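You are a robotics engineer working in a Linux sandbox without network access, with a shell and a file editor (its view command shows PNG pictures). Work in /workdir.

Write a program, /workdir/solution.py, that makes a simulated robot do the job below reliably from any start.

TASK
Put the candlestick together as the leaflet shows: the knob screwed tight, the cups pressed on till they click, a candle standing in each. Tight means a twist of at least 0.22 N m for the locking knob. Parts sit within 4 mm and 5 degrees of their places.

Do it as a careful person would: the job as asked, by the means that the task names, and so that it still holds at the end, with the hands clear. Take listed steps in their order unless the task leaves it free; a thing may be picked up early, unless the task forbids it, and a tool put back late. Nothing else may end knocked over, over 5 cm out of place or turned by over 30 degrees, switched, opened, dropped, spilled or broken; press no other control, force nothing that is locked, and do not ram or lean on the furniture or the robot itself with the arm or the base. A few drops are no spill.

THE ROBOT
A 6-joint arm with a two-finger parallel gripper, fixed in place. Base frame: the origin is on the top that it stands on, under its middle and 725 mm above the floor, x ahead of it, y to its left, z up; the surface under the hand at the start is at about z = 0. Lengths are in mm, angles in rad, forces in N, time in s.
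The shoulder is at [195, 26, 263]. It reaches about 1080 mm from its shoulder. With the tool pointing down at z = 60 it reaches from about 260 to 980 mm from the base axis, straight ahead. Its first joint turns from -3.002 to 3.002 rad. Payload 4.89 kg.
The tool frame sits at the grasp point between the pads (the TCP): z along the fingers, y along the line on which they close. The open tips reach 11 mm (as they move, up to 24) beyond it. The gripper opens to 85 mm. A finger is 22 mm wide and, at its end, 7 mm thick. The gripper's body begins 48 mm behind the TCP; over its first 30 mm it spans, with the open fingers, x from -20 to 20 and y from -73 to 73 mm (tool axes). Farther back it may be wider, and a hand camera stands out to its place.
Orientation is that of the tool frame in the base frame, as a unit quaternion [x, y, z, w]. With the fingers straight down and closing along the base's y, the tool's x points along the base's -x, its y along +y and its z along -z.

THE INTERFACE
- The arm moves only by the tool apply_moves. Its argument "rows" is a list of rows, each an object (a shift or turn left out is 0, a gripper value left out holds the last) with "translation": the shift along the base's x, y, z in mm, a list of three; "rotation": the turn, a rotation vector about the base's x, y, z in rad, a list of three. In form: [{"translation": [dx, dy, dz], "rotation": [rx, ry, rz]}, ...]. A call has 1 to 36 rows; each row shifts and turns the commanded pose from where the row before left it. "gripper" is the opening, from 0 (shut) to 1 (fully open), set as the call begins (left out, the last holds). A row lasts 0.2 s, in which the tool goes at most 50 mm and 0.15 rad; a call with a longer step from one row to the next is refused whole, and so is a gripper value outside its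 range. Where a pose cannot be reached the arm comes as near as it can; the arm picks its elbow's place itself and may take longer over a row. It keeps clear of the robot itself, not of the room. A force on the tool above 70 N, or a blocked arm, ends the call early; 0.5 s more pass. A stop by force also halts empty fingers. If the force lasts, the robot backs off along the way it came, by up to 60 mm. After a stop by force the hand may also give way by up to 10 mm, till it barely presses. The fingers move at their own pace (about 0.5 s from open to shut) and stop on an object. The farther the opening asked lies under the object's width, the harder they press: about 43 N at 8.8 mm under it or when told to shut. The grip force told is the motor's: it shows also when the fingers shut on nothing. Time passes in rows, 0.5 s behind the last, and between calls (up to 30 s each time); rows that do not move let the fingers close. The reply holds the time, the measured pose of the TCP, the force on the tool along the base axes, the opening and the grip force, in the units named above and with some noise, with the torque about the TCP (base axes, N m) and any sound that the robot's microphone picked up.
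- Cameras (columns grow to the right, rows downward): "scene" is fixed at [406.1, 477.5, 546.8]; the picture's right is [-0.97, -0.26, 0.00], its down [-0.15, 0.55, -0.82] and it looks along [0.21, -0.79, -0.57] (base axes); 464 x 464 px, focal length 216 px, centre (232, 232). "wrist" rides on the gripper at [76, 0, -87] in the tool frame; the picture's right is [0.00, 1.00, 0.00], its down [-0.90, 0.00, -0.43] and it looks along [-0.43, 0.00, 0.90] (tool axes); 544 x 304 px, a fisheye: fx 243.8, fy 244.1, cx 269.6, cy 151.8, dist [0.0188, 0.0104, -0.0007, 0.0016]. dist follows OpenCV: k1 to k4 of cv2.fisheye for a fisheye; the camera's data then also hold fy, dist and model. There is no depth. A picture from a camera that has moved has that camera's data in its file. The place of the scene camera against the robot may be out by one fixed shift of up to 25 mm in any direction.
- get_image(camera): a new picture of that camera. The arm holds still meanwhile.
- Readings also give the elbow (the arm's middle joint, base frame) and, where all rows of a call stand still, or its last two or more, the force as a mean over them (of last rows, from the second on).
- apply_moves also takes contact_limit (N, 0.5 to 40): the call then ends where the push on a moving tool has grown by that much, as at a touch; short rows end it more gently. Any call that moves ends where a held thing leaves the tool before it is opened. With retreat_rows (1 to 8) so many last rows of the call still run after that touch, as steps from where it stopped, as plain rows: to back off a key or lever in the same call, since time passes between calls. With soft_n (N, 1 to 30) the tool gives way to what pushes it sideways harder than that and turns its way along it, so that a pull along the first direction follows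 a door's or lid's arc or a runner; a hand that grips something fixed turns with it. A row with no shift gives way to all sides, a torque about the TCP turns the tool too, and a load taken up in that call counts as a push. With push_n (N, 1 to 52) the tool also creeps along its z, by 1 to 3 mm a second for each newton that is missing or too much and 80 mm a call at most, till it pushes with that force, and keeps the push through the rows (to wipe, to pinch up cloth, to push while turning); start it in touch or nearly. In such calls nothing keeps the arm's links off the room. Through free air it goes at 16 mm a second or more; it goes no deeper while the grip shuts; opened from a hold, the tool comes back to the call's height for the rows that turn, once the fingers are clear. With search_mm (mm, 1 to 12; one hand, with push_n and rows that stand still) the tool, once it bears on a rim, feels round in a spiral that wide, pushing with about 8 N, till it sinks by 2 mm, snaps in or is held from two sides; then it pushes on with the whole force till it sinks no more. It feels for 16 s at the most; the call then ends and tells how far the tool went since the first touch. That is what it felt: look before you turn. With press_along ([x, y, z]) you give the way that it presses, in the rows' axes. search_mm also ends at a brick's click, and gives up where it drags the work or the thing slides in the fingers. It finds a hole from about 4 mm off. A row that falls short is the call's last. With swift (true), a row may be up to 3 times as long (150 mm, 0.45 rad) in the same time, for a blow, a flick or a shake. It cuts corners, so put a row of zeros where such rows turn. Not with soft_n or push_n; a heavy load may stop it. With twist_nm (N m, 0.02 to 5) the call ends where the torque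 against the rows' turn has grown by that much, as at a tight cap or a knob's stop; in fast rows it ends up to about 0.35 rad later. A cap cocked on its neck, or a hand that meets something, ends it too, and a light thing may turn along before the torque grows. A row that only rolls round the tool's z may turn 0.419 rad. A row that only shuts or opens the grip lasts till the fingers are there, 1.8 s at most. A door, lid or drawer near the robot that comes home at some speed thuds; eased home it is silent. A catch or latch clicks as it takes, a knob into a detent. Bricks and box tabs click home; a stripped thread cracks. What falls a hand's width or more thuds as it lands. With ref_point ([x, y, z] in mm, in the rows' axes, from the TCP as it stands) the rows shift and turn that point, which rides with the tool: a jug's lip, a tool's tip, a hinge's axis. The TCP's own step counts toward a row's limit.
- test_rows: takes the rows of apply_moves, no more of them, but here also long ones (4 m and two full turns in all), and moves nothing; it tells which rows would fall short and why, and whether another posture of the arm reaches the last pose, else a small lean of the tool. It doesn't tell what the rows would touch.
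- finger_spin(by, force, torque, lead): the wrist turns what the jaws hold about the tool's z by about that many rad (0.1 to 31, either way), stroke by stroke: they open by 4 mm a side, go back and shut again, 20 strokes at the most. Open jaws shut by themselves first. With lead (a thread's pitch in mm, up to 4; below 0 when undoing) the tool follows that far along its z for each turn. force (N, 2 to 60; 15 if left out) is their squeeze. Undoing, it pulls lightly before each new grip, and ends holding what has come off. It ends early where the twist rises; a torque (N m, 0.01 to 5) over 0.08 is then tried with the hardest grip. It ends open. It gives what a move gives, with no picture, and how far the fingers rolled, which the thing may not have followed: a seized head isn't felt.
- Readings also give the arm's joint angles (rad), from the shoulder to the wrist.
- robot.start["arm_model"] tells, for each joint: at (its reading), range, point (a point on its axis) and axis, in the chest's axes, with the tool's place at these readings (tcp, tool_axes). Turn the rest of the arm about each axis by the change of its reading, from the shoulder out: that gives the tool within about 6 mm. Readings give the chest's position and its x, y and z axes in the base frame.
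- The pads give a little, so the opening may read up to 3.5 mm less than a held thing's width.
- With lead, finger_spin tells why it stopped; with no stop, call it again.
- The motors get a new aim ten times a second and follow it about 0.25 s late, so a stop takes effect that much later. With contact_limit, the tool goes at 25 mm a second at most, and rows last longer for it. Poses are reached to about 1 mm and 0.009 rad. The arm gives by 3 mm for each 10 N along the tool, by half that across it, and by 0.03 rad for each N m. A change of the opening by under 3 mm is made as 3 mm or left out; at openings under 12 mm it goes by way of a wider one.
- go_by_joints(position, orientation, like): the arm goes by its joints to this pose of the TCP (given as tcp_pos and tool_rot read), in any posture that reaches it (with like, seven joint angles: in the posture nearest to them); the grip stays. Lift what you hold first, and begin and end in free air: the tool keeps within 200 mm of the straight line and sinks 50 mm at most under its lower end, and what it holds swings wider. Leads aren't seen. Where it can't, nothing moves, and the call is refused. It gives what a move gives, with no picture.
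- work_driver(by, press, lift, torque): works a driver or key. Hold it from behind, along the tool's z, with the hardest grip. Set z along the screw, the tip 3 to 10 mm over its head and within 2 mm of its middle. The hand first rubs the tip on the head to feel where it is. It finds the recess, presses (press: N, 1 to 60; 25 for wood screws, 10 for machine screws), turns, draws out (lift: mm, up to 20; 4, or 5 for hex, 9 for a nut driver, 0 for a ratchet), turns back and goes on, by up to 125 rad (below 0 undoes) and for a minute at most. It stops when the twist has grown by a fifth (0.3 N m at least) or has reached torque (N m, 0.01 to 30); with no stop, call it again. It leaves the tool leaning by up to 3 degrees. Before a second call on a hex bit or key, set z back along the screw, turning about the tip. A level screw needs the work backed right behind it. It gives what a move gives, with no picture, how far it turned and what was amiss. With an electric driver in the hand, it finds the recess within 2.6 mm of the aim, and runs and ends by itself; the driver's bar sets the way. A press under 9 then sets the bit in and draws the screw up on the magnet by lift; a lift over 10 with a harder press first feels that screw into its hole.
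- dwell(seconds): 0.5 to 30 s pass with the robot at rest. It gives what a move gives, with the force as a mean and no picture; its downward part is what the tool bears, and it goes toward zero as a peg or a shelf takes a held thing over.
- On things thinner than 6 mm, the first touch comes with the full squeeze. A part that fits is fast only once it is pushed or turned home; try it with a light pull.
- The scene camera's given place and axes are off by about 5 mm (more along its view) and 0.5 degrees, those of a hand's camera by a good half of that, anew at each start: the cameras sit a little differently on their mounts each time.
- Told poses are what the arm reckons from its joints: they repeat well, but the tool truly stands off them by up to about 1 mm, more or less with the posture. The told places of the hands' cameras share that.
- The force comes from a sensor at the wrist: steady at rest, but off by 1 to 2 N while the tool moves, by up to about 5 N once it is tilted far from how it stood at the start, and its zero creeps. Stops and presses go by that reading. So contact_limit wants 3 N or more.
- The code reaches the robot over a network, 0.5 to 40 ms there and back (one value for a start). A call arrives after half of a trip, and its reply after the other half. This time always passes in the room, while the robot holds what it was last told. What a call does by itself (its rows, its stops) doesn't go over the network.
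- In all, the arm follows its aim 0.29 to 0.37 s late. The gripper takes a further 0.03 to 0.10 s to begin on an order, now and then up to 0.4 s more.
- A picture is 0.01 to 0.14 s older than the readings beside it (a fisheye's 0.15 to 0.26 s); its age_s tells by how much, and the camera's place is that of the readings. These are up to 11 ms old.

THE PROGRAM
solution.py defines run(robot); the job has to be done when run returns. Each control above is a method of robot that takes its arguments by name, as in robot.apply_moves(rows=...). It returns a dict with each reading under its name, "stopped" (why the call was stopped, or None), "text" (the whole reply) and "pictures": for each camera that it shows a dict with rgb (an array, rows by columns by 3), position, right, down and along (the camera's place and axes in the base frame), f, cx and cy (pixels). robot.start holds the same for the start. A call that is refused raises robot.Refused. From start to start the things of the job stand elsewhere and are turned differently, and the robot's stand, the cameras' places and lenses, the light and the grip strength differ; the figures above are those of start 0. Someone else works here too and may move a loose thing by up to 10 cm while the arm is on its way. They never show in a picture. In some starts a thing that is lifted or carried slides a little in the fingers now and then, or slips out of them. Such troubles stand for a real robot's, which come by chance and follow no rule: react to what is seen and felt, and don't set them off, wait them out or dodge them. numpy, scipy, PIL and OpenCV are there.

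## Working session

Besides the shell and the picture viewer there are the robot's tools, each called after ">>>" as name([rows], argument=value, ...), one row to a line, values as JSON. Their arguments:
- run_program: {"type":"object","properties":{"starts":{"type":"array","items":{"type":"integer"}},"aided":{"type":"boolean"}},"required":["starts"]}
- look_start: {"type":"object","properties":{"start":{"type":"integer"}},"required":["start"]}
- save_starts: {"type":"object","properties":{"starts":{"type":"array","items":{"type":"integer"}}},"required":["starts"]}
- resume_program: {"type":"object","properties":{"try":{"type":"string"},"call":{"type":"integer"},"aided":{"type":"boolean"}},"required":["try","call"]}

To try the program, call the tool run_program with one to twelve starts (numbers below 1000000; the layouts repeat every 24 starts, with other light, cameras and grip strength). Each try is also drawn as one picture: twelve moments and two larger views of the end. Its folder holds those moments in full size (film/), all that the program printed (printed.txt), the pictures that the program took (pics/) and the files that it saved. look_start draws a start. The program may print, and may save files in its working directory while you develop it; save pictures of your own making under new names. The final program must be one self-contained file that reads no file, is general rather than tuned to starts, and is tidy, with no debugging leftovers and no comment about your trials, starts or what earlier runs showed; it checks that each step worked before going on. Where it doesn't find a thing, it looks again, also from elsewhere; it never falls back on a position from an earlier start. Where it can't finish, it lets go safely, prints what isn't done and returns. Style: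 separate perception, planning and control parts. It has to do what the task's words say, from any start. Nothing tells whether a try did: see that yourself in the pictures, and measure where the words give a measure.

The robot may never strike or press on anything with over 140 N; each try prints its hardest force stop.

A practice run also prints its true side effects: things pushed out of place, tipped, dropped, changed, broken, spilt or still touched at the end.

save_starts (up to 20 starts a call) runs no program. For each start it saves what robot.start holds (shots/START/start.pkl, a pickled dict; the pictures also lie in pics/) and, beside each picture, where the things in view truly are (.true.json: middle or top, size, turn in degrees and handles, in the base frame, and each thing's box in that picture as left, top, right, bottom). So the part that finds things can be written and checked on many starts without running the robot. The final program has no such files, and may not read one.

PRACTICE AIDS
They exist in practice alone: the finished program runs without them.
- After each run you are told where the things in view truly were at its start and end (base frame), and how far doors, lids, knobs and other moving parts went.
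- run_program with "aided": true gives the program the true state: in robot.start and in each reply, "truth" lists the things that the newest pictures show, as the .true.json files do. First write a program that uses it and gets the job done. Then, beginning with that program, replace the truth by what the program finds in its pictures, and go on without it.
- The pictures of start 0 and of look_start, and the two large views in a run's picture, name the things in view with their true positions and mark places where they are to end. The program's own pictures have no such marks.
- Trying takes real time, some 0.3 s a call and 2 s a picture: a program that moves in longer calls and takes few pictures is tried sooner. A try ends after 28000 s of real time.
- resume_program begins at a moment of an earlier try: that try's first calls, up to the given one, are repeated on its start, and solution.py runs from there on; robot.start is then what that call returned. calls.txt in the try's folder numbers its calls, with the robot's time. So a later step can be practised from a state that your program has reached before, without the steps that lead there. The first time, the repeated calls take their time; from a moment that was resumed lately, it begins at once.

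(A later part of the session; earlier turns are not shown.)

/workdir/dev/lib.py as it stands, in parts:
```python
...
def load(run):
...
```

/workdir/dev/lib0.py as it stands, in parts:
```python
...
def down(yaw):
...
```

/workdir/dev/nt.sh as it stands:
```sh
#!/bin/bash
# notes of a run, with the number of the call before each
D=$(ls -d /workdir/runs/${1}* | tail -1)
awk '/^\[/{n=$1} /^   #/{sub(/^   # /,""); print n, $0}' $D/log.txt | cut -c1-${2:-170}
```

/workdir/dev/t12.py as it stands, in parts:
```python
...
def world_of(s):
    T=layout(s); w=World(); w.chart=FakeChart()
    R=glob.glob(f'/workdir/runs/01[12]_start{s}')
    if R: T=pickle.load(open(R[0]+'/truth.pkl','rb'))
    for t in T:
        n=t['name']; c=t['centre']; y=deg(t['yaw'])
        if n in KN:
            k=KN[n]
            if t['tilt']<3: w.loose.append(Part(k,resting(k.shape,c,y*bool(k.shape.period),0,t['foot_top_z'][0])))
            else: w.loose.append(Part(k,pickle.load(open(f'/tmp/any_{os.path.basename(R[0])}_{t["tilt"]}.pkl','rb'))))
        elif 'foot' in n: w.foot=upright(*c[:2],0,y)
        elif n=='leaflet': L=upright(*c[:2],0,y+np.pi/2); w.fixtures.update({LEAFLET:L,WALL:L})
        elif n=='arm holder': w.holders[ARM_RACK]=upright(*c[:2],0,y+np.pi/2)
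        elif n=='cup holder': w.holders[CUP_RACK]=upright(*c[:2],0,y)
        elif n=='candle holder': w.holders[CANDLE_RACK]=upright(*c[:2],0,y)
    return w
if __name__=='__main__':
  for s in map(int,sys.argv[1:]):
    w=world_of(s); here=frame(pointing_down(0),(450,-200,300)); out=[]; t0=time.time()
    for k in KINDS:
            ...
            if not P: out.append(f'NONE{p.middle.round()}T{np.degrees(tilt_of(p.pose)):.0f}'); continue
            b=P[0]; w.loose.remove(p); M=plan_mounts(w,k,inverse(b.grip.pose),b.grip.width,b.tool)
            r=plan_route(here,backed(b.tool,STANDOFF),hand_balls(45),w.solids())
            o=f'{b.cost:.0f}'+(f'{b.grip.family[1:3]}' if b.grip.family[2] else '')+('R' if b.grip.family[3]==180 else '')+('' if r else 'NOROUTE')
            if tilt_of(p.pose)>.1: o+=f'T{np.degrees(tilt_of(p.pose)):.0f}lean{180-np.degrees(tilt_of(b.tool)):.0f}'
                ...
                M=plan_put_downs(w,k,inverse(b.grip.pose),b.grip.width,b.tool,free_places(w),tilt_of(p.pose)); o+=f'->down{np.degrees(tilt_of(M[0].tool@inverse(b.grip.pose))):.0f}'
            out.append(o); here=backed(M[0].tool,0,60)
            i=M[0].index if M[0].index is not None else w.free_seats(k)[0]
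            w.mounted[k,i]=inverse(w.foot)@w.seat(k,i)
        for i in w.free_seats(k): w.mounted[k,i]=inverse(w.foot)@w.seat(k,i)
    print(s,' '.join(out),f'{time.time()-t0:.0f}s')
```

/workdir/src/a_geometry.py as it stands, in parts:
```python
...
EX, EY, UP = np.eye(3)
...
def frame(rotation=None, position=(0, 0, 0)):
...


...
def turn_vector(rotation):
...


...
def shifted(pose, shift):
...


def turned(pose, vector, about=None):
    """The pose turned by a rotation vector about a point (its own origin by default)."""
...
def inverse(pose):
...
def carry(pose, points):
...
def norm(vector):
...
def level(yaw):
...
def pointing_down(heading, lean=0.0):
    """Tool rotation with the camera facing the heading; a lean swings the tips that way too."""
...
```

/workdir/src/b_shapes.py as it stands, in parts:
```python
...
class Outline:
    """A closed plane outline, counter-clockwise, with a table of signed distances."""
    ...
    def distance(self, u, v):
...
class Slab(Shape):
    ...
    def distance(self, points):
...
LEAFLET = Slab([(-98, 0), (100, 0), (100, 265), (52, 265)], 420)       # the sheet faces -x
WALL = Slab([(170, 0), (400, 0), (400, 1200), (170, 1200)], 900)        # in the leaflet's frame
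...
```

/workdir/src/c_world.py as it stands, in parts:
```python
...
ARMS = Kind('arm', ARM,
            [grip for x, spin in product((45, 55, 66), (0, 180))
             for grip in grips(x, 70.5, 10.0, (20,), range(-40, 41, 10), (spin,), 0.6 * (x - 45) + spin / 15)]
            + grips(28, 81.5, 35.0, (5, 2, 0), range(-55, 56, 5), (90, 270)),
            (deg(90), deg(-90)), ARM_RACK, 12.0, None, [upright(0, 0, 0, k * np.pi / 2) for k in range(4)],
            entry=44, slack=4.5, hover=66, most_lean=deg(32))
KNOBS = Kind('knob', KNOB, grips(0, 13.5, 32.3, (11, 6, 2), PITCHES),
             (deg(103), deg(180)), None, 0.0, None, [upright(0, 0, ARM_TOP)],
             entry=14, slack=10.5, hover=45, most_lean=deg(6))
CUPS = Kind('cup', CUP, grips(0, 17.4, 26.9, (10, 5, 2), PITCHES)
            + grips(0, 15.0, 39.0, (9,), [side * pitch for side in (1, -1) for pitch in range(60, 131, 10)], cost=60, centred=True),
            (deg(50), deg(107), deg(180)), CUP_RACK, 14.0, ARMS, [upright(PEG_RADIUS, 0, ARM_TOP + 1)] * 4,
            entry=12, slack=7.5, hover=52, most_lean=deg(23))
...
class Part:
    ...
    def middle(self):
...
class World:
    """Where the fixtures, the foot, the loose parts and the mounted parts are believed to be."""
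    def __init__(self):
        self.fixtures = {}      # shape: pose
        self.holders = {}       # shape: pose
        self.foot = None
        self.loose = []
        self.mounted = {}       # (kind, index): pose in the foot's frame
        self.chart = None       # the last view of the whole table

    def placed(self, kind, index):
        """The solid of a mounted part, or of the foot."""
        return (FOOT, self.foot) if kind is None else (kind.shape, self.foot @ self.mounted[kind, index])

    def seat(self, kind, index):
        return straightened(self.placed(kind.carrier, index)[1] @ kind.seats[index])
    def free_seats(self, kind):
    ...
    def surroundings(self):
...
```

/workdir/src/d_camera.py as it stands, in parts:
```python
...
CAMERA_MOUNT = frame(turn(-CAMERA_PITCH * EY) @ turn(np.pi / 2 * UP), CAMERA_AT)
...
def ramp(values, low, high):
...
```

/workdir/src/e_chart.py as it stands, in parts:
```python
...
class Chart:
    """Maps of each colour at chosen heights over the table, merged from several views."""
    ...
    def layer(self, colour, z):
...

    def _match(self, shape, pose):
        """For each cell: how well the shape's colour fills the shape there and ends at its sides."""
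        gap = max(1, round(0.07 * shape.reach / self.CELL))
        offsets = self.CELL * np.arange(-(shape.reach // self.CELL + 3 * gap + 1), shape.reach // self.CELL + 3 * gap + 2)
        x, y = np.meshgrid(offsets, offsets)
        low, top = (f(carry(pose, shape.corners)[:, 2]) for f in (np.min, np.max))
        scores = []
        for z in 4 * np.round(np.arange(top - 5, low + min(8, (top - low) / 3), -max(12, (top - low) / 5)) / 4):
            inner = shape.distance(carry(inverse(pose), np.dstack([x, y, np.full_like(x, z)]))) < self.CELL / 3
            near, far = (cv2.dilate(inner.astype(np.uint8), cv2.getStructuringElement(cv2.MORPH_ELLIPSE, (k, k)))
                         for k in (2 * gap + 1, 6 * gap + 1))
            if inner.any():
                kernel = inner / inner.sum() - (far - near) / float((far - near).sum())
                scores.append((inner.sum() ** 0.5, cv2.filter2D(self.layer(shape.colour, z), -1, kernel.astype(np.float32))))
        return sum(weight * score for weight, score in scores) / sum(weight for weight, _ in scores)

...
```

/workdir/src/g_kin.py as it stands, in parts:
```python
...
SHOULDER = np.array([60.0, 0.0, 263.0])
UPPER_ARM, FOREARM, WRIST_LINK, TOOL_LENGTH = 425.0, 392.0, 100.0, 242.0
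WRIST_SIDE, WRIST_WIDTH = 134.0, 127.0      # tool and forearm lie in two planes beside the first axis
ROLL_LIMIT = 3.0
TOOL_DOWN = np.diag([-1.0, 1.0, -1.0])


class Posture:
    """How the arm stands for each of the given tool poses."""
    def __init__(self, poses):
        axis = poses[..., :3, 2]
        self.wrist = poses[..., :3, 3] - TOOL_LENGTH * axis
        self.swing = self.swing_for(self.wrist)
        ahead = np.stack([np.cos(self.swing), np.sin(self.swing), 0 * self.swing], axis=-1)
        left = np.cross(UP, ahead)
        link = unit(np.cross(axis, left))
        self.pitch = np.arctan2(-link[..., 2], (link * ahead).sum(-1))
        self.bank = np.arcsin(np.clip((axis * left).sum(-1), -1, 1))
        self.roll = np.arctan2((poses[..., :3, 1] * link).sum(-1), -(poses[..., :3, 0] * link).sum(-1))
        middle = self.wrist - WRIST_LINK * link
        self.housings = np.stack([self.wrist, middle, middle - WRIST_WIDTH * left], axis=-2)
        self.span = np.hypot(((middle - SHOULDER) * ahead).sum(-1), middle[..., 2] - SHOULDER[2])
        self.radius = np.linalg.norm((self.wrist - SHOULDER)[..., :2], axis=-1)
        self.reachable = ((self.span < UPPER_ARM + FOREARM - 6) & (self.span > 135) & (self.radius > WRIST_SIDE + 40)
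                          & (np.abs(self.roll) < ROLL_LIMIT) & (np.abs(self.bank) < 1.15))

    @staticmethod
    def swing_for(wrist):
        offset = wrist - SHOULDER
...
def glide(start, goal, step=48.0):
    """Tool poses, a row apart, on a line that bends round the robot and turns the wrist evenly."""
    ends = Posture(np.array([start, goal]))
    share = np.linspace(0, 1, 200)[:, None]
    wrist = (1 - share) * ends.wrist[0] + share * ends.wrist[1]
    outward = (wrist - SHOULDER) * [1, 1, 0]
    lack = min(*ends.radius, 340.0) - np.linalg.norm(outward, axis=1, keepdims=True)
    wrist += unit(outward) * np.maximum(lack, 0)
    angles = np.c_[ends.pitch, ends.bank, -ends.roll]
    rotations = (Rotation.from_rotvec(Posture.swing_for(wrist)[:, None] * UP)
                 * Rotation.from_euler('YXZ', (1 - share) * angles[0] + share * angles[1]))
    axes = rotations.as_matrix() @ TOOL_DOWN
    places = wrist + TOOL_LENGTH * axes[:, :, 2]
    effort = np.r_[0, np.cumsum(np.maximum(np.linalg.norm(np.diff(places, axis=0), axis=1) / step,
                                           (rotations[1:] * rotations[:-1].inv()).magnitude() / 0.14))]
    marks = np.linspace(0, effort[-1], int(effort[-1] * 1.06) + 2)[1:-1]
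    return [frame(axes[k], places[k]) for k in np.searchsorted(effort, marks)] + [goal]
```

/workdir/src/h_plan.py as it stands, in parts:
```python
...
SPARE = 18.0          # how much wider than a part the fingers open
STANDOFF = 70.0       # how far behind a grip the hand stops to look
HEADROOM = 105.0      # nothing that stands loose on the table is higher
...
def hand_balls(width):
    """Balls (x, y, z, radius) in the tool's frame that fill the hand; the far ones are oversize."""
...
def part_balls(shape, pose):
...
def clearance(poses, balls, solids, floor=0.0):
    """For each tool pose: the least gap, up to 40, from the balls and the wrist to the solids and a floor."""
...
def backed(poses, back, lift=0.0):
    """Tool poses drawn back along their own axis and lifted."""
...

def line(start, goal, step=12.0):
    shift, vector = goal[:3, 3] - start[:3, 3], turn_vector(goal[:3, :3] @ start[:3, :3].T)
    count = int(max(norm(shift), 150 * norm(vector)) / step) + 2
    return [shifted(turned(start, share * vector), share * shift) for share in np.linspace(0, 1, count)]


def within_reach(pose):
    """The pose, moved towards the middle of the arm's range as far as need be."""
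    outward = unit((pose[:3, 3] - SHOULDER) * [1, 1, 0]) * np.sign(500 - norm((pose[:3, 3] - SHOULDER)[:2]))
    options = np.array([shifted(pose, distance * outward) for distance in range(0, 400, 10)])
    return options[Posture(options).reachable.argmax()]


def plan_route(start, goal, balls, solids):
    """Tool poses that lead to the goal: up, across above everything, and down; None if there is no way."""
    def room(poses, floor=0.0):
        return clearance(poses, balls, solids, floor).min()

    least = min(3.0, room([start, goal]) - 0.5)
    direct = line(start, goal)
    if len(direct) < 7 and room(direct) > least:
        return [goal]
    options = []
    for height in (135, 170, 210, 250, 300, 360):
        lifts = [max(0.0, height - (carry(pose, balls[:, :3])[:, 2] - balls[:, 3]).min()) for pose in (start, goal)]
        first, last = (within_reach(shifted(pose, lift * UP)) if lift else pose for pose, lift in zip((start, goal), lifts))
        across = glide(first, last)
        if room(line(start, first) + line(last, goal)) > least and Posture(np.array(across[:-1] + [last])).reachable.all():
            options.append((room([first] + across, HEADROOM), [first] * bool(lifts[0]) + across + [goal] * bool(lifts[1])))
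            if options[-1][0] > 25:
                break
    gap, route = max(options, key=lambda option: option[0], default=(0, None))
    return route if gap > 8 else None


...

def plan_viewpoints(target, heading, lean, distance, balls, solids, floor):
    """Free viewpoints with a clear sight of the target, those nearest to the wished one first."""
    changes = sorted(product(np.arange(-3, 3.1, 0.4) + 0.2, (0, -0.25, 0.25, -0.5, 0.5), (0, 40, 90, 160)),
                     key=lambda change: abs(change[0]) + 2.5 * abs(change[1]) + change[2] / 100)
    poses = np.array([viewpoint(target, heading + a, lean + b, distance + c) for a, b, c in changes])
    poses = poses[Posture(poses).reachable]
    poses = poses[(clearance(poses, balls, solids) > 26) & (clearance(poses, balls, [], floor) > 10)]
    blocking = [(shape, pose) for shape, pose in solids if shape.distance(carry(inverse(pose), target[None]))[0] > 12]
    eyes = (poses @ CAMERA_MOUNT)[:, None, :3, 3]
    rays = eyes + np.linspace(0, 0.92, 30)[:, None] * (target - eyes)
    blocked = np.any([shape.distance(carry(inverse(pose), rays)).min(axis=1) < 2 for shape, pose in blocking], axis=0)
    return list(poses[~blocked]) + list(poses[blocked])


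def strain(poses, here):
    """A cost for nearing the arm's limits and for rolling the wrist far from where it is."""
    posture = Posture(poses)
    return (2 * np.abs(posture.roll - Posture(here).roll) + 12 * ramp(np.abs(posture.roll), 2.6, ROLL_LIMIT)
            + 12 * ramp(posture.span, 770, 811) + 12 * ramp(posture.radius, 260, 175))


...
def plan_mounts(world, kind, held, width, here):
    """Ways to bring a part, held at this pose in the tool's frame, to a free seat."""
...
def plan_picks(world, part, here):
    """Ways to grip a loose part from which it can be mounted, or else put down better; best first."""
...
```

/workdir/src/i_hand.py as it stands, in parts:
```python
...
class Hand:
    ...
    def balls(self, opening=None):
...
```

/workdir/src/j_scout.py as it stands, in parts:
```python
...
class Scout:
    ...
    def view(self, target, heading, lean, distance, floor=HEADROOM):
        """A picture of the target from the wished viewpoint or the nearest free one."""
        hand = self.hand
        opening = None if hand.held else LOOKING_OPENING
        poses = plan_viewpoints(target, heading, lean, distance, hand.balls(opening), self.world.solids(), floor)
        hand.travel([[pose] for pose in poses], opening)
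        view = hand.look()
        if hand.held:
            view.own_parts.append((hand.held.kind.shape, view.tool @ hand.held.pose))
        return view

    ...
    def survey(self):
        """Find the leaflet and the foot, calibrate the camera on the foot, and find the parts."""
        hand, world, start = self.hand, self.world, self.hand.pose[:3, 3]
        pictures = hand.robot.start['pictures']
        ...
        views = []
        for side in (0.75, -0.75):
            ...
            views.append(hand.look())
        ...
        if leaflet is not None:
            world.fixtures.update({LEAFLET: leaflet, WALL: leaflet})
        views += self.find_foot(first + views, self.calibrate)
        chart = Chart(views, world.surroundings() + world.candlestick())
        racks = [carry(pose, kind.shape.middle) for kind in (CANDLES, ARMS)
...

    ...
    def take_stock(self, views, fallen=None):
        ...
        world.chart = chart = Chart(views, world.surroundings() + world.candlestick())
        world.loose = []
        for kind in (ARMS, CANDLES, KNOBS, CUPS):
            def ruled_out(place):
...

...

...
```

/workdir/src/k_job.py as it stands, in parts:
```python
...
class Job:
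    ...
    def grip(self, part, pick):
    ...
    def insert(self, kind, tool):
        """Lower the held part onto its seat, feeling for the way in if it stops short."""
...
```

View /workdir/view/a.png

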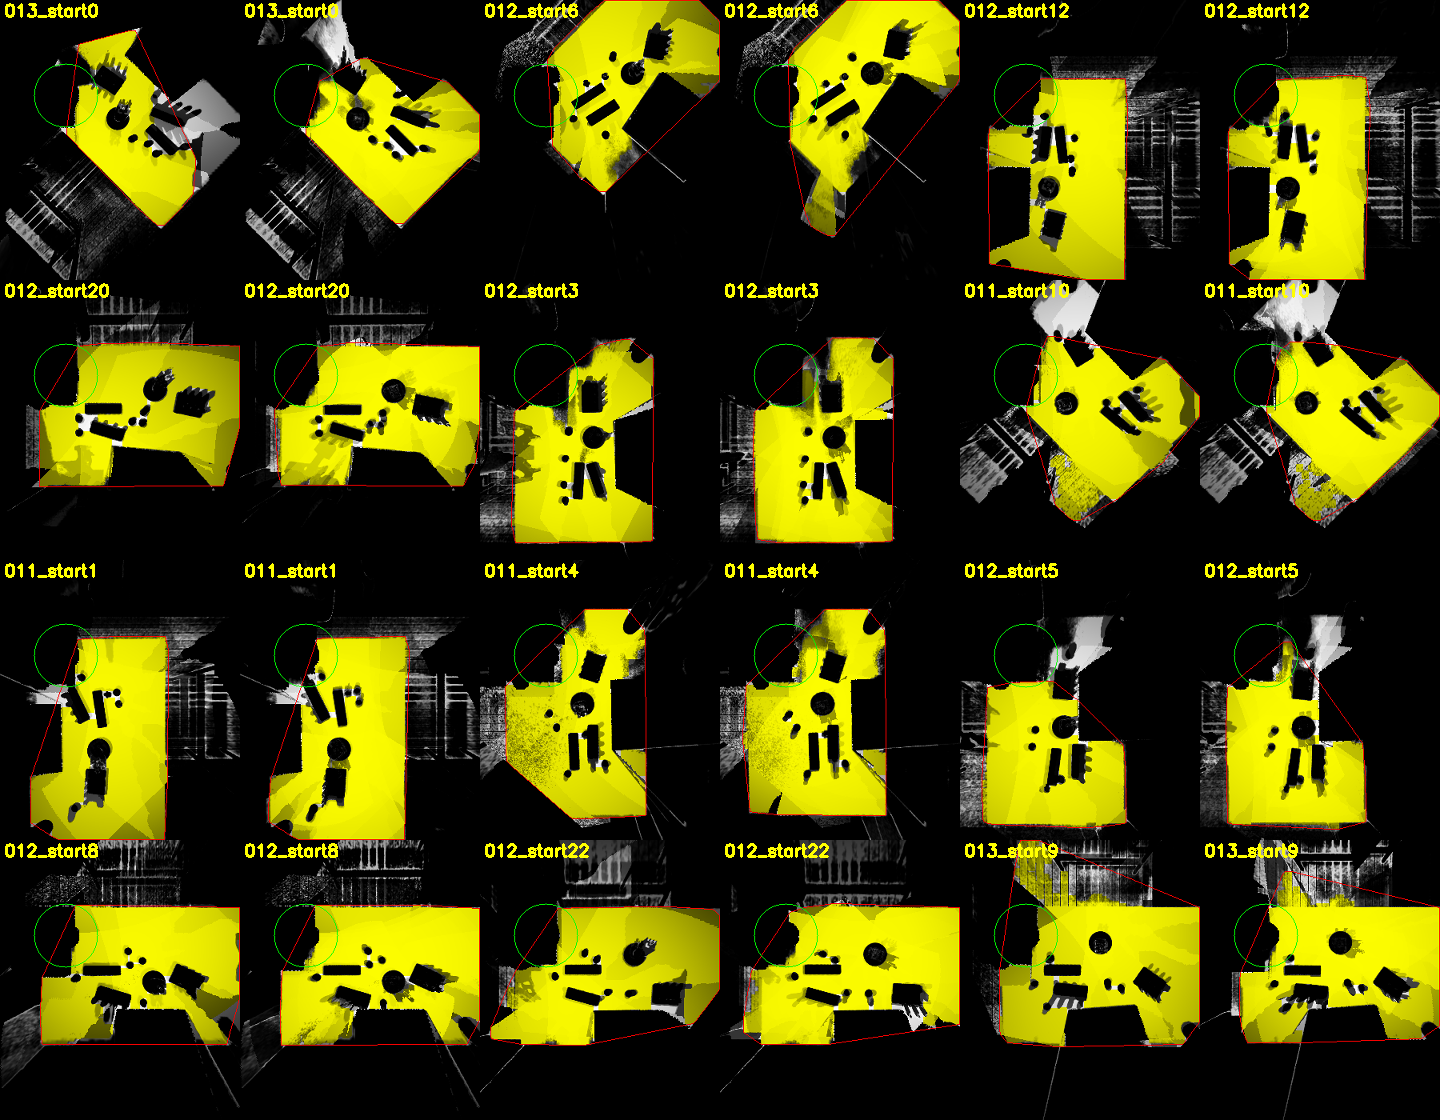

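```bash
cd /workdir; mkdir -p bak; cp -r src bak/src_a; python3 - <<'E'
import re
def sub(f,a,b,n=1):
    s=open(f).read(); assert s.count(a)>=1,(f,a); open(f,'w').write(s.replace(a,b) if n==0 else s.replace(a,b,n))
g='src/g_kin.py'
sub(g,"ROLL_LIMIT = 3.0\n","ROLL_LIMIT = 3.0\nREARING_LIMIT = 190.0       # how far the elbow may lean back: a wall may stand close behind the robot\n")
sub(g,"""        self.span = np.hypot(((middle - SHOULDER) * ahead).sum(-1), middle[..., 2] - SHOULDER[2])
""","""        forward, rise = ((middle - SHOULDER) * ahead).sum(-1), middle[..., 2] - SHOULDER[2]
        self.span = np.hypot(forward, rise)
        cosine = (UPPER_ARM ** 2 + self.span ** 2 - FOREARM ** 2) / (2 * UPPER_ARM * self.span)
        self.rearing = -UPPER_ARM * np.cos(np.arctan2(rise, forward) + np.arccos(np.clip(cosine, -1, 1)))
""")
sub(g,"""                          & (np.abs(self.roll) < ROLL_LIMIT) & (np.abs(self.bank) < 1.15))
""","""                          & (np.abs(self.roll) < ROLL_LIMIT) & (np.abs(self.bank) < 1.15)
                          & (self.rearing < REARING_LIMIT))
        self.easy = self.reachable & (self.rearing < REARING_LIMIT - 70)
""")
sub(g,"lack = min(*ends.radius, 340.0) - np.linalg.norm(outward, axis=1, keepdims=True)","lack = np.minimum((1 - share) * ends.radius[0] + share * ends.radius[1], 430) - np.linalg.norm(outward, axis=1, keepdims=True)")
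h='src/h_plan.py'
sub(h,"    return options[Posture(options).reachable.argmax()]\n","""    return options[Posture(options).easy.argmax()]


def climb(pose, lift):
    \"\"\"Poses that rise from this one by so much, straight up for as long as the arm can.\"\"\"
    if lift <= 0:
        return [pose]
    straight = np.array([shifted(pose, rise * UP) for rise in np.r_[np.arange(0, lift, 10), lift]])
    count = max(1, np.r_[Posture(straight).reachable, False].argmin())
    return [pose, straight[count - 1]] + [within_reach(straight[-1])] * (count < len(straight))
""")
sub(h,"""        lifts = [max(0.0, height - (carry(pose, balls[:, :3])[:, 2] - balls[:, 3]).min()) for pose in (start, goal)]
        first, last = (within_reach(shifted(pose, lift * UP)) if lift else pose for pose, lift in zip((start, goal), lifts))
        across = glide(first, last)
        if room(line(start, first) + line(last, goal)) > least and Posture(np.array(across[:-1] + [last])).reachable.all():
            options.append((room([first] + across, HEADROOM), [first] * bool(lifts[0]) + across + [goal] * bool(lifts[1])))
""","""        up, down = (climb(pose, height - (carry(pose, balls[:, :3])[:, 2] - balls[:, 3]).min()) for pose in (start, goal))
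        across = glide(up[-1], down[-1])
        if room(line(*up) + line(*down)) > least and Posture(np.array(across)).reachable[2:].all():
            options.append((room(up[-1:] + across, HEADROOM), up[1:] + across + down[-2::-1] * (len(down) > 1)))
""")
sub(h,"""def line(start, goal, step=12.0):
    shift, vector = goal[:3, 3] - start[:3, 3], turn_vector(goal[:3, :3] @ start[:3, :3].T)
    count = int(max(norm(shift), 150 * norm(vector)) / step) + 2
    return [shifted(turned(start, share * vector), share * shift) for share in np.linspace(0, 1, count)]
""","""def line(*corners, step=12.0):
    \"\"\"Closely spaced poses on the straight lines through the given ones.\"\"\"
    poses = [corners[0]]
    for start, goal in zip(corners, corners[1:]):
        shift, vector = goal[:3, 3] - start[:3, 3], turn_vector(goal[:3, :3] @ start[:3, :3].T)
        count = int(max(norm(shift), 150 * norm(vector)) / step) + 1
        poses += [shifted(turned(start, vector * k / count), shift * k / count) for k in range(1, count + 1)]
    return poses
""")
sub(h,"""def plan_viewpoints(target, heading, lean, distance, balls, solids, floor):
    \"\"\"Free viewpoints with a clear sight of the target, those nearest to the wished one first.\"\"\"
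""","""def overhang(world, poses):
    \"\"\"How far the hand or the wrist comes over the edge of the known table, where a wall may stand.\"\"\"
    points = np.concatenate([Posture(poses).housings, (poses @ CAMERA_MOUNT)[..., None, :3, 3]], axis=-2)
    return np.maximum(world.airspace.distance(points[..., 0], points[..., 1]).max(-1) + 50, 0)


def plan_viewpoints(world, target, heading, lean, distance, balls, floor):
    \"\"\"Free viewpoints with a clear sight of the target, those nearest to the wished one first.\"\"\"
    solids = world.solids()
""")
sub(h,"    poses = poses[Posture(poses).reachable]\n","    poses = poses[Posture(poses).easy]\n")
sub(h,"    return list(poses[~blocked]) + list(poses[blocked])\n","    return list(poses[np.argsort(overhang(world, poses) + 15 * blocked, kind='stable')])\n")
sub(h,'''def strain(poses, here):
    """A cost for nearing the arm's limits and for rolling the wrist far from where it is."""''','''def strain(world, poses, here):
    """A cost for nearing the arm's limits or the table's edge, and for rolling the wrist far from where it is."""''')
sub(h,"12 * ramp(posture.radius, 260, 175))","12 * ramp(posture.radius, 260, 175)\n            + 12 * ramp(posture.rearing, 40, REARING_LIMIT) + 0.15 * overhang(world, poses))")
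sub(h,"strain(poses, here)","strain(world, poses, here)",0)
sub('src/j_scout.py',"plan_viewpoints(target, heading, lean, distance, hand.balls(opening), self.world.solids(), floor)","plan_viewpoints(self.world, target, heading, lean, distance, hand.balls(opening), floor)")
c='src/c_world.py'
sub(c,"""        self.chart = None       # the last view of the whole table
""","""        self.chart = None       # the last view of the whole table
        self.airspace = Outline([(-90, -220), (250, -220), (250, 150), (-90, 150)])     # known to be free of walls

    def widen_airspace(self, places):
        corners = np.vstack([self.airspace.corners, places]).astype(np.float32)
        self.airspace = Outline(cv2.convexHull(corners)[:, 0])
""")
sub('src/e_chart.py',"""    def _match(self, shape, pose):""","""    def bare_table(self):
        \"\"\"The places (x, y) of the cells in broad stretches of bare table.\"\"\"
        bare = cv2.morphologyEx((self.layer('table', 0) > 0.3).astype(np.uint8), cv2.MORPH_OPEN, np.ones((13, 13))) > 0
        return np.c_[self.X[bare], self.Y[bare]]

    def _match(self, shape, pose):""")
j='src/j_scout.py'
sub(j,"""            world.fixtures.update({LEAFLET: leaflet, WALL: leaflet})
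""","""            world.fixtures.update({LEAFLET: leaflet, WALL: leaflet})
        world.widen_airspace(Chart(first + views, world.surroundings()).bare_table())
""")
sub(j,"""        world.loose = []
""","""        world.widen_airspace(chart.bare_table())
        world.loose = []
""")
E
cat > /tmp/t.py <<'E'
import sys; sys.path.insert(0,'/workdir/dev')
from lib import *
w=World(); w.widen_airspace(np.array([[700,300],[700,-900],[100,-900.]])); print(w.airspace.corners, w.airspace.distance(np.array([300.,800]),np.array([0.,0])))
for s in range(24):
    st=pickle.load(open(f'/workdir/shots/{s}/start.pkl','rb')); P=frame(Rotation.from_quat(st['tool_rot']).as_matrix(),st['tcp_pos']); p=Posture(P)
    print(s,round(float(p.rearing)),round(-425*np.sin(st['joint angles'][1])),end=' | ')
E
python3 /tmp/t.py; cat dev/par.sh; nproc
```

```text
[[ 100. -900.]
 [ 700. -900.]
 [ 700.  300.]
 [ -90.  150.]
 [ -90. -220.]] [-223.18  100.  ]
0 -6 -7 | 1 101 101 | 2 95 95 | 3 -52 -52 | 4 87 87 | 5 -64 -64 | 6 82 82 | 7 -82 -82 | 8 -20 -20 | 9 -36 -36 | 10 95 95 | 11 82 82 | 12 13 13 | 13 -43 -42 | 14 34 34 | 15 116 117 | 16 119 119 | 17 -94 -94 | 18 15 16 | 19 84 83 | 20 -88 -88 | 21 -91 -91 | 22 20 20 | 23 -23 -23 | #!/bin/bash
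cd /workdir/dev; (python $1 011_start1 011_start4 011_start10 012_start0 012_start3 012_start5 > /tmp/o1 2>&1 &  python $1 012_start6 012_start8 012_start12 012_start20 012_start22 > /tmp/o2 2>&1; wait); cat /tmp/o1 /tmp/o2
2
```

```bash
cd /workdir/dev; python3 - <<'E'
s=open('t12.py').read()
s=s.replace("    return w\n","    w.widen_airspace(np.array([np.array(t['centre'][:2])+200*level(a)[:2] for t in T for a in np.arange(0,6.2,.5)]))\n    return w\n")
s=s.replace("""b=P[0]; w.loose.remove(p); M=plan_mounts(w,k,inverse(b.grip.pose),b.grip.width,b.tool)
            r=plan_route(here,backed(b.tool,STANDOFF),hand_balls(45),w.solids())
""","""n=next((n for n,b in enumerate(P[:40]) if (r:=plan_route(here,backed(b.tool,STANDOFF),hand_balls(round(b.grip.width+SPARE)),w.solids()))),-1)
            b=P[n]; w.loose.remove(p); M=plan_mounts(w,k,inverse(b.grip.pose),b.grip.width,b.tool)
            if r: RR.append(Posture(np.array(r)).rearing.max())
""")
s=s.replace("+('' if r else 'NOROUTE')","+(f'#{n}' if n else '')")
s=s.replace("""            out.append(o); here=backed(M[0].tool,0,60)
            i=M[0].index if M[0].index""","""            balls=np.vstack([hand_balls(round(b.grip.width)),part_balls(k.shape,inverse(b.grip.pose))])
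            n=next((n for n,m in enumerate(M[:40]) if (r:=plan_route(backed(b.tool,40,b.lift),backed(m.tool,0,k.hover),balls,w.solids()))),-1)
            if r: RR.append(Posture(np.array(r)).rearing.max())
            o+=f'@{n}' if n else ''; M=M[n:]
            out.append(o); here=backed(M[0].tool,STANDOFF)
            i=M[0].index if M[0].index""")
s=s.replace("out=[]; t0","out=[]; RR=[]; t0").replace("f'{time.time()-t0:.0f}s')","f'{time.time()-t0:.0f}s rear',np.sort(RR)[-3:].round())")
open('t12.py','w').write(s)
E
(python3 t12.py 0 1 2 3 4 5 6 7 8 9 10 11 > /tmp/o1 2>&1 & python3 t12.py 12 13 14 15 16 17 18 19 20 21 22 23 > /tmp/o2 2>&1; wait); cat /tmp/o1 /tmp/o2
```

```text
Traceback (most recent call last):
  File "/workdir/dev/t12.py", line 31, in <module>
    n=next((n for n,b in enumerate(P[:40]) if (r:=plan_route(here,backed(b.tool,STANDOFF),hand_balls(round(b.grip.width+SPARE)),w.solids()))),-1)
  File "/workdir/dev/t12.py", line 31, in <genexpr>
    n=next((n for n,b in enumerate(P[:40]) if (r:=plan_route(here,backed(b.tool,STANDOFF),hand_balls(round(b.grip.width+SPARE)),w.solids()))),-1)
                                                  ~~~~~~~~~~^^^^^^^^^^^^^^^^^^^^^^^^^^^^^^^^^^^^^^^^^^^^^^^^^^^^^^^^^^^^^^^^^^^^^^^^^^^^^^^
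  File "/workdir/src/h_plan.py", line 85, in plan_route
    up, down = (climb(pose, height - (carry(pose, balls[:, :3])[:, 2] - balls[:, 3]).min()) for pose in (start, goal))
    ^^^^^^^^
  File "/workdir/src/h_plan.py", line 85, in <genexpr>
    up, down = (climb(pose, height - (carry(pose, balls[:, :3])[:, 2] - balls[:, 3]).min()) for pose in (start, goal))
                ~~~~~^^^^^^^^^^^^^^^^^^^^^^^^^^^^^^^^^^^^^^^^^^^^^^^^^^^^^^^^^^^^^^^^^^^^^^
  File "/workdir/src/h_plan.py", line 71, in climb
    return [pose, straight[count - 1]] + [within_reach(straight[-1])] * (count < len(straight))
                                         ~~~~~~~~~~~~~~~~~~~~~~~~~~~~~^~~~~~~~~~~~~~~~~~~~~~~~~
TypeError: can't multiply sequence by non-int of type 'numpy.bool'
Traceback (most recent call last):
  File "/workdir/dev/t12.py", line 31, in <module>
    n=next((n for n,b in enumerate(P[:40]) if (r:=plan_route(here,backed(b.tool,STANDOFF),hand_balls(round(b.grip.width+SPARE)),w.solids()))),-1)
  File "/workdir/dev/t12.py", line 31, in <genexpr>
    n=next((n for n,b in enumerate(P[:40]) if (r:=plan_route(here,backed(b.tool,STANDOFF),hand_balls(round(b.grip.width+SPARE)),w.solids()))),-1)
                                                  ~~~~~~~~~~^^^^^^^^^^^^^^^^^^^^^^^^^^^^^^^^^^^^^^^^^^^^^^^^^^^^^^^^^^^^^^^^^^^^^^^^^^^^^^^
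  File "/workdir/src/h_plan.py", line 85, in plan_route
    up, down = (climb(pose, height - (carry(pose, balls[:, :3])[:, 2] - balls[:, 3]).min()) for pose in (start, goal))
    ^^^^^^^^
  File "/workdir/src/h_plan.py", line 85, in <genexpr>
    up, down = (climb(pose, height - (carry(pose, balls[:, :3])[:, 2] - balls[:, 3]).min()) for pose in (start, goal))
                ~~~~~^^^^^^^^^^^^^^^^^^^^^^^^^^^^^^^^^^^^^^^^^^^^^^^^^^^^^^^^^^^^^^^^^^^^^^
  File "/workdir/src/h_plan.py", line 71, in climb
    return [pose, straight[count - 1]] + [within_reach(straight[-1])] * (count < len(straight))
                                         ~~~~~~~~~~~~~~~~~~~~~~~~~~~~~^~~~~~~~~~~~~~~~~~~~~~~~~
TypeError: can't multiply sequence by non-int of type 'numpy.bool'
```

```bash
cd /workdir/dev; python3 - <<'E'
f='../src/h_plan.py'; s=open(f).read()
s=s.replace("""    count = max(1, np.r_[Posture(straight).reachable, False].argmin())
    return [pose, straight[count - 1]] + [within_reach(straight[-1])] * (count < len(straight))
""","""    reachable = Posture(straight).reachable
    if reachable.all():
        return [pose, straight[-1]]
    return [pose, straight[max(reachable.argmin() - 1, 0)], within_reach(straight[-1])]
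""")
open(f,'w').write(s)
E
(python3 t12.py 0 1 2 3 4 5 6 7 8 9 10 11 > /tmp/o1 2>&1 & python3 t12.py 12 13 14 15 16 17 18 19 20 21 22 23 > /tmp/o2 2>&1; wait); cat /tmp/o1 /tmp/o2
```

```text
0 arm: 25(20, -10) 27(20, -10) 18 24 knob: 6 cup: 0 1 3 26(10, 20) candle: 1 0 4 19(20, 30) 16s rear [171. 177. 183.]
1 arm: 19 17 19 25 knob: 78(11, 20)->down0 cup: 182(5, 80)T108lean28->down50 82(10, -30)->down0 1 3 candle: 1 0 2 27(8, 10) 17s rear [186. 187. 189.]
2 arm: 16 12 17 20 knob: 0 cup: 1 1 17(10, 20) 3 candle: 9 5 0 0 14s rear [ 85. 125. 143.]
3 arm: 15 16 19 24 knob: 6 cup: 1 1 3 3 candle: 2 0 0 0 16s rear [146. 178. 189.]
4 arm: 15 16 20 32R knob: 2 cup: 280(9, -100)T94lean6->down50 0 11(10, -10) 17(10, -10) candle: 7 0 3 18(20, -20) 16s rear [186. 187. 187.]
5 arm: 25(20, -10) 23 21 29R knob: 75(11, 10)->down0 cup: 4 1 11 91(10, 40)T50lean10->down0 candle: 0 1 0 0 16s rear [157. 167. 177.]
6 arm: 16 16 19 30 knob: 0 cup: 179(5, 70)T110lean40->down50 16(10, -20) 1 3 candle: 1 0 0 0 20s rear [109. 146. 171.]
7 arm: 14 16 19 23 knob: 6 cup: 1 11(10, -10) 2 3 candle: 1 0 0 3 17s rear [156. 169. 175.]
8 arm: 19 16 19 25 knob: 0 cup: 1 13(10, -10) 1 12 candle: 1 0 0 0 15s rear [ 58.  89. 118.]
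9 arm: 18 14 16 16 knob: 0 cup: 1 17(10, -20) 10 5 candle: 0 0 2 2 13s rear [137. 188. 189.]
10 arm: 15 16 30(20, 10) 41(20, -10)R knob: 6 cup: 92(10, 50)T67lean17->down0 97(10, -50)T50lean0->down0 3 23(10, -20) candle: 2 0 21(20, -30) 22(20, -30) 30s rear [175. 179. 185.]
11 arm: 16 13 16 17 knob: 0 cup: 2 14(10, -10) 89(10, 50)->down0 0 candle: 29(8, 10) 6 0 0 15s rear [119. 135. 144.]
12 arm: 22 16 22 29R knob: 2 cup: 1 82(10, -30)->down0 84(10, -30)->down0 6 candle: 1 0 2 13(20, -10) 18s rear [185. 187. 190.]
13 arm: 15 19(20, -10) 21(20, -10) 25(20, -10) knob: 5 cup: 0 1 1 19(10, -20) candle: 1 0 0 0 13s rear [158. 161. 172.]
14 arm: 10 12 15 24R knob: 2 cup: 1 1 26(10, -20) 5 candle: 0 0 1 6 16s rear [143. 184. 189.]
15 arm: 15 13 15 16 knob: 1 cup: 1 1 12(10, -10) 5 candle: 0 0 0 10(20, 10)#10 16s rear [126. 129. 140.]
16 arm: 15 16 20 25 knob: 89(11, -40)->down0 cup: 1 2 7 9 candle: 1 0 18(20, -10) 16(20, -10) 19s rear [183. 183. 189.]
17 arm: 11 12 15 25R knob: 1 cup: 1 15(10, -20)@-1 1 2 candle: 2 0 0 6 16s rear [175. 178. 182.]
18 arm: 13 12 16 14 knob: 8 cup: 0 3 15(10, -10) 1 candle: 0 0 0 1 17s rear [65. 71. 87.]
19 arm: 13 12 16 14 knob: 0 cup: 16(10, 20) 18(10, -20) 13(10, -10)#3 16 candle: 0 0 0 0 17s rear [ 71. 105. 127.]
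20 arm: 19 16 19 24 knob: 0 cup: 1 1 7 3 candle: 1 0 0 2 17s rear [121. 184. 190.]
21 arm: 17(20, -10) 13 18 20 knob: 81(11, -10)->down0 cup: 1 6 2 2 candle: 1 0 0 1 13s rear [183. 186. 190.]
22 arm: 19 16 20 30R knob: 1 cup: 1 13(10, -10) 12(10, -10) 5 candle: 1 0 0 0 21s rear [131. 188. 190.]
23 arm: 15 16 19 31 knob: 20 cup: 1 2 1 18(10, 10) candle: 4 0 0 2 23s rear [ 75.  77. 111.]
```

```bash
cd /workdir/dev; cat > t13.py <<'E'
from t12 import *
w=world_of(17)
for k in (ARMS,KNOBS):
    w.loose=[p for p in w.loose if p.kind is not k]
    for i in w.free_seats(k): w.mounted[k,i]=inverse(w.foot)@w.seat(k,i)
k=CUPS; p=[p for p in w.loose if p.kind is k][1]; print(p.middle); here=frame(pointing_down(0),(450,-200,300))
b=plan_picks(w,p,here)[0]; w.loose.remove(p); M=plan_mounts(w,k,inverse(b.grip.pose),b.grip.width,b.tool)
balls=np.vstack([hand_balls(round(b.grip.width)),part_balls(k.shape,inverse(b.grip.pose))]); S=w.solids()
start=backed(b.tool,40,b.lift); print(start,Posture(start).roll,Posture(start).rearing)
for m in M[:3]:
  goal=backed(m.tool,0,k.hover)
  for height in (135,170,210,300):
    up, down = (climb(pose, height - (carry(pose, balls[:, :3])[:, 2] - balls[:, 3]).min()) for pose in (start, goal))
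    ac=glide(up[-1],down[-1]); P=Posture(np.array(ac))
    print(height,len(up),len(down),clearance(line(*up),balls,S).min(),clearance(line(*down),balls,S).min(),P.reachable.all(),P.rearing.max(),clearance(ac,balls,S,HEADROOM).min())
E
python3 t13.py
```

```text
[ 242.   -517.     17.55]
[[  -0.81    0.5    -0.3   257.69]
 [   0.47    0.87    0.17 -526.06]
 [   0.34    0.     -0.94   88.33]
 [   0.      0.      0.      1.  ]] -0.7878961369093411 -237.7100129583488
135 2 1 2.6474300251883847 40.0 True -156.68206350396528 40.0
170 2 2 2.6474300251883847 40.0 True -148.96320764679066 40.0
210 2 2 2.6474300251883847 40.0 True -131.26748466623303 40.0
300 2 2 2.6474300251883847 40.0 True -103.81317170968292 40.0
135 2 1 2.6474300251883847 40.0 True -123.26806818219985 33.85419021778239
170 2 2 2.6474300251883847 40.0 True -115.18654549525628 40.0
210 2 2 2.6474300251883847 40.0 True -96.886511996924 40.0
300 2 2 2.6474300251883847 40.0 True -69.42644160403202 40.0
135 2 1 2.6474300251883847 40.0 True -49.394590065608924 22.927520751953125
170 2 2 2.6474300251883847 40.0 True -39.583722548921834 40.0
210 2 2 2.6474300251883847 40.0 True -17.798513198925246 40.0
300 2 2 2.6474300251883847 40.0 True 13.625630819518339 40.0
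```

```bash
cd /workdir; sed -i 's/least = min(3.0, room(\[start, goal\]) - 0.5)/least = min(2.0, room([start, goal]) - 0.5)/' src/h_plan.py; dev/nt.sh 013_start9 150 | awk 'NR>30' | grep -v "at grip\|^\S* held\|^\S* carrier" | head -70
```

```text
[97] insert arm 0.56 [0.6 0.3]
[100] confirm arm 1 0.70 [-4.0 -0.8 2.5] 2.78
[103] pick knob (0 11 0 None 32.30) 0 0.79 [-0.0 1.1 -0.6] [568.3 -295.6 19.9]
[112] insert knob 8.20 [-0.1 0.6]
[150] knob 0.90
[153] confirm knob 0 0.84 [-0.2 -0.2 0.1] 0.35
[153] no way 0 False
[153] no way 1 False
[153] no way 2 False
[153] no way 3 False
[153] no way 4 False
[153] no way 5 False
[153] no way 6 False
[153] no way 7 False
[153] no way 8 False
[153] no way 9 False
[156] pick cup (0 10 10 None 26.90) 12 0.83 [1.3 -0.6 0.2] [117.8 -297.5 17.3]
[165] insert cup 7.37 [0.9 -0.4]
[176] SETBACK a cup did not go fast
[186] examined cup 0.00 [529.9 -154.4 122.7] 2.83
[186] SETBACK a cup is not where it was
[205] spot candle ((0.58 (268.00 -334.00 54.00) True) (0.49 (416.00 -348.00 54.00) True) (0.47 (366.00 -344.00 54.00) True) (0.46 (316.00 -338.00 54.0
[205] spot cup ((0.68 (196.00 -441.00 17.00) True) (0.67 (649.00 -322.00 18.00) True) (0.61 (219.00 -140.00 17.00) True) (0.46 (665.00 -71.00 17.00) F
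[208] pick cup (0 10 0 None 26.90) 0 0.88 [-0.1 1.2 0.2] [196.0 -441.4 17.4]
[217] insert cup 8.84 [0.5 0.4]
[218] searched 0.44 [0.5 0.7]
[222] confirm cup 1 0.78 [0.7 -0.3 -0.9] 0.95
[225] pick cup (0 10 0 None 26.90) 1 0.78 [0.9 1.1 -0.2] [649.2 -322.0 17.7]
[234] insert cup 8.51 [0.3 0.3]
[235] searched -1.39 [1.5 -1.6]
[240] confirm cup 3 0.79 [0.8 0.2 -0.6] 0.63
[243] pick cup (0 10 -20 None 26.90) 16 0.64 [0.7 0.1 -0.2] [218.8 -139.7 17.5]
[252] insert cup 1.85 [0.7 0.2]
[259] confirm cup 0 0.64 [-0.4 -0.8 -3.9] 3.97
[268] examined cup 0.86 [663.0 -71.0 21.5] 142.23
[271] pick cup (0 9 90 None 39.00) 258 0.83 [0.1 0.3 -0.2] [663.0 -71.0 21.5]
[280] put down cup 50.00 [0.7 -0.3 0.8]
[291] examined cup 0.76 [582.4 -282.3 15.9] 53.03
[294] pick cup (0 10 10 None 26.90) 19 0.62 [0.6 -0.2 -0.2] [582.4 -282.3 15.9]
[306] insert cup 9.10 [0.2 0.4]
[307] searched -0.80 [0.1 -1.4]
[311] confirm cup 2 0.86 [0.4 0.0 0.0] 0.61
[314] pick candle (0 20 0 None 19.80) 0 0.92 [-0.2 2.4 0.2] [267.5 -334.2 53.9]
[329] insert candle 10.92 [0.2 0.7]
[330] searched 3.32 [0.2 4.4]
[333] confirm candle 1 0.78 [2.5 -0.1 0.7] 1.07
[336] pick candle (0 20 0 None 19.80) 0 0.93 [0.6 0.5 0.2] [415.8 -347.9 53.9]
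[348] insert candle -2.08 [-0.6 -0.7]
[351] confirm candle 2 0.86 [-0.4 -3.1 -0.5] 1.97
[354] pick candle (0 20 0 None 19.80) 0 0.93 [0.8 1.9 0.2] [366.0 -343.8 53.9]
[363] insert candle 0.06 [0.6 -0.2]
[366] confirm candle 0 0.89 [0.9 2.8 -0.4] 1.44
[369] pick candle (0 20 0 None 19.80) 0 0.93 [0.8 1.1 0.2] [316.3 -338.3 53.8]
[378] insert candle 1.02 [0.1 -0.5]
[381] confirm candle 3 0.77 [-3.3 1.3 -0.2] 2.32
[390] confirm arm 3 0.80 [-2.3 1.0 1.2] 1.41
[390] confirm arm 2 0.78 [-3.0 1.0 1.5] 1.14
[390] confirm arm 0 0.83 [-1.4 1.5 -0.4] 1.10
[390] confirm arm 1 0.86 [0.7 0.2 -0.4] 0.49
[390] confirm knob 0 0.80 [-0.1 -0.2 -0.7] 0.14
[390] confirm cup 1 0.72 [-0.2 0.9 -0.3] 0.19
[390] confirm cup 3 0.74 [1.0 1.1 -2.1] 1.15
[390] confirm cup 0 0.72 [0.4 0.2 -0.9] 2.26
[390] confirm cup 2 0.66 [-0.0 -0.5 -0.4] 1.08
[390] confirm candle 1 0.85 [0.9 0.5 -0.9] 0.36
[390] confirm candle 2 0.87 [0.2 -2.0 -1.4] 1.49
[390] confirm candle 0 0.75 [1.8 0.2 -1.1] 0.76
[390] confirm candle 3 0.77 [1.0 0.6 -0.3] 0.65
```

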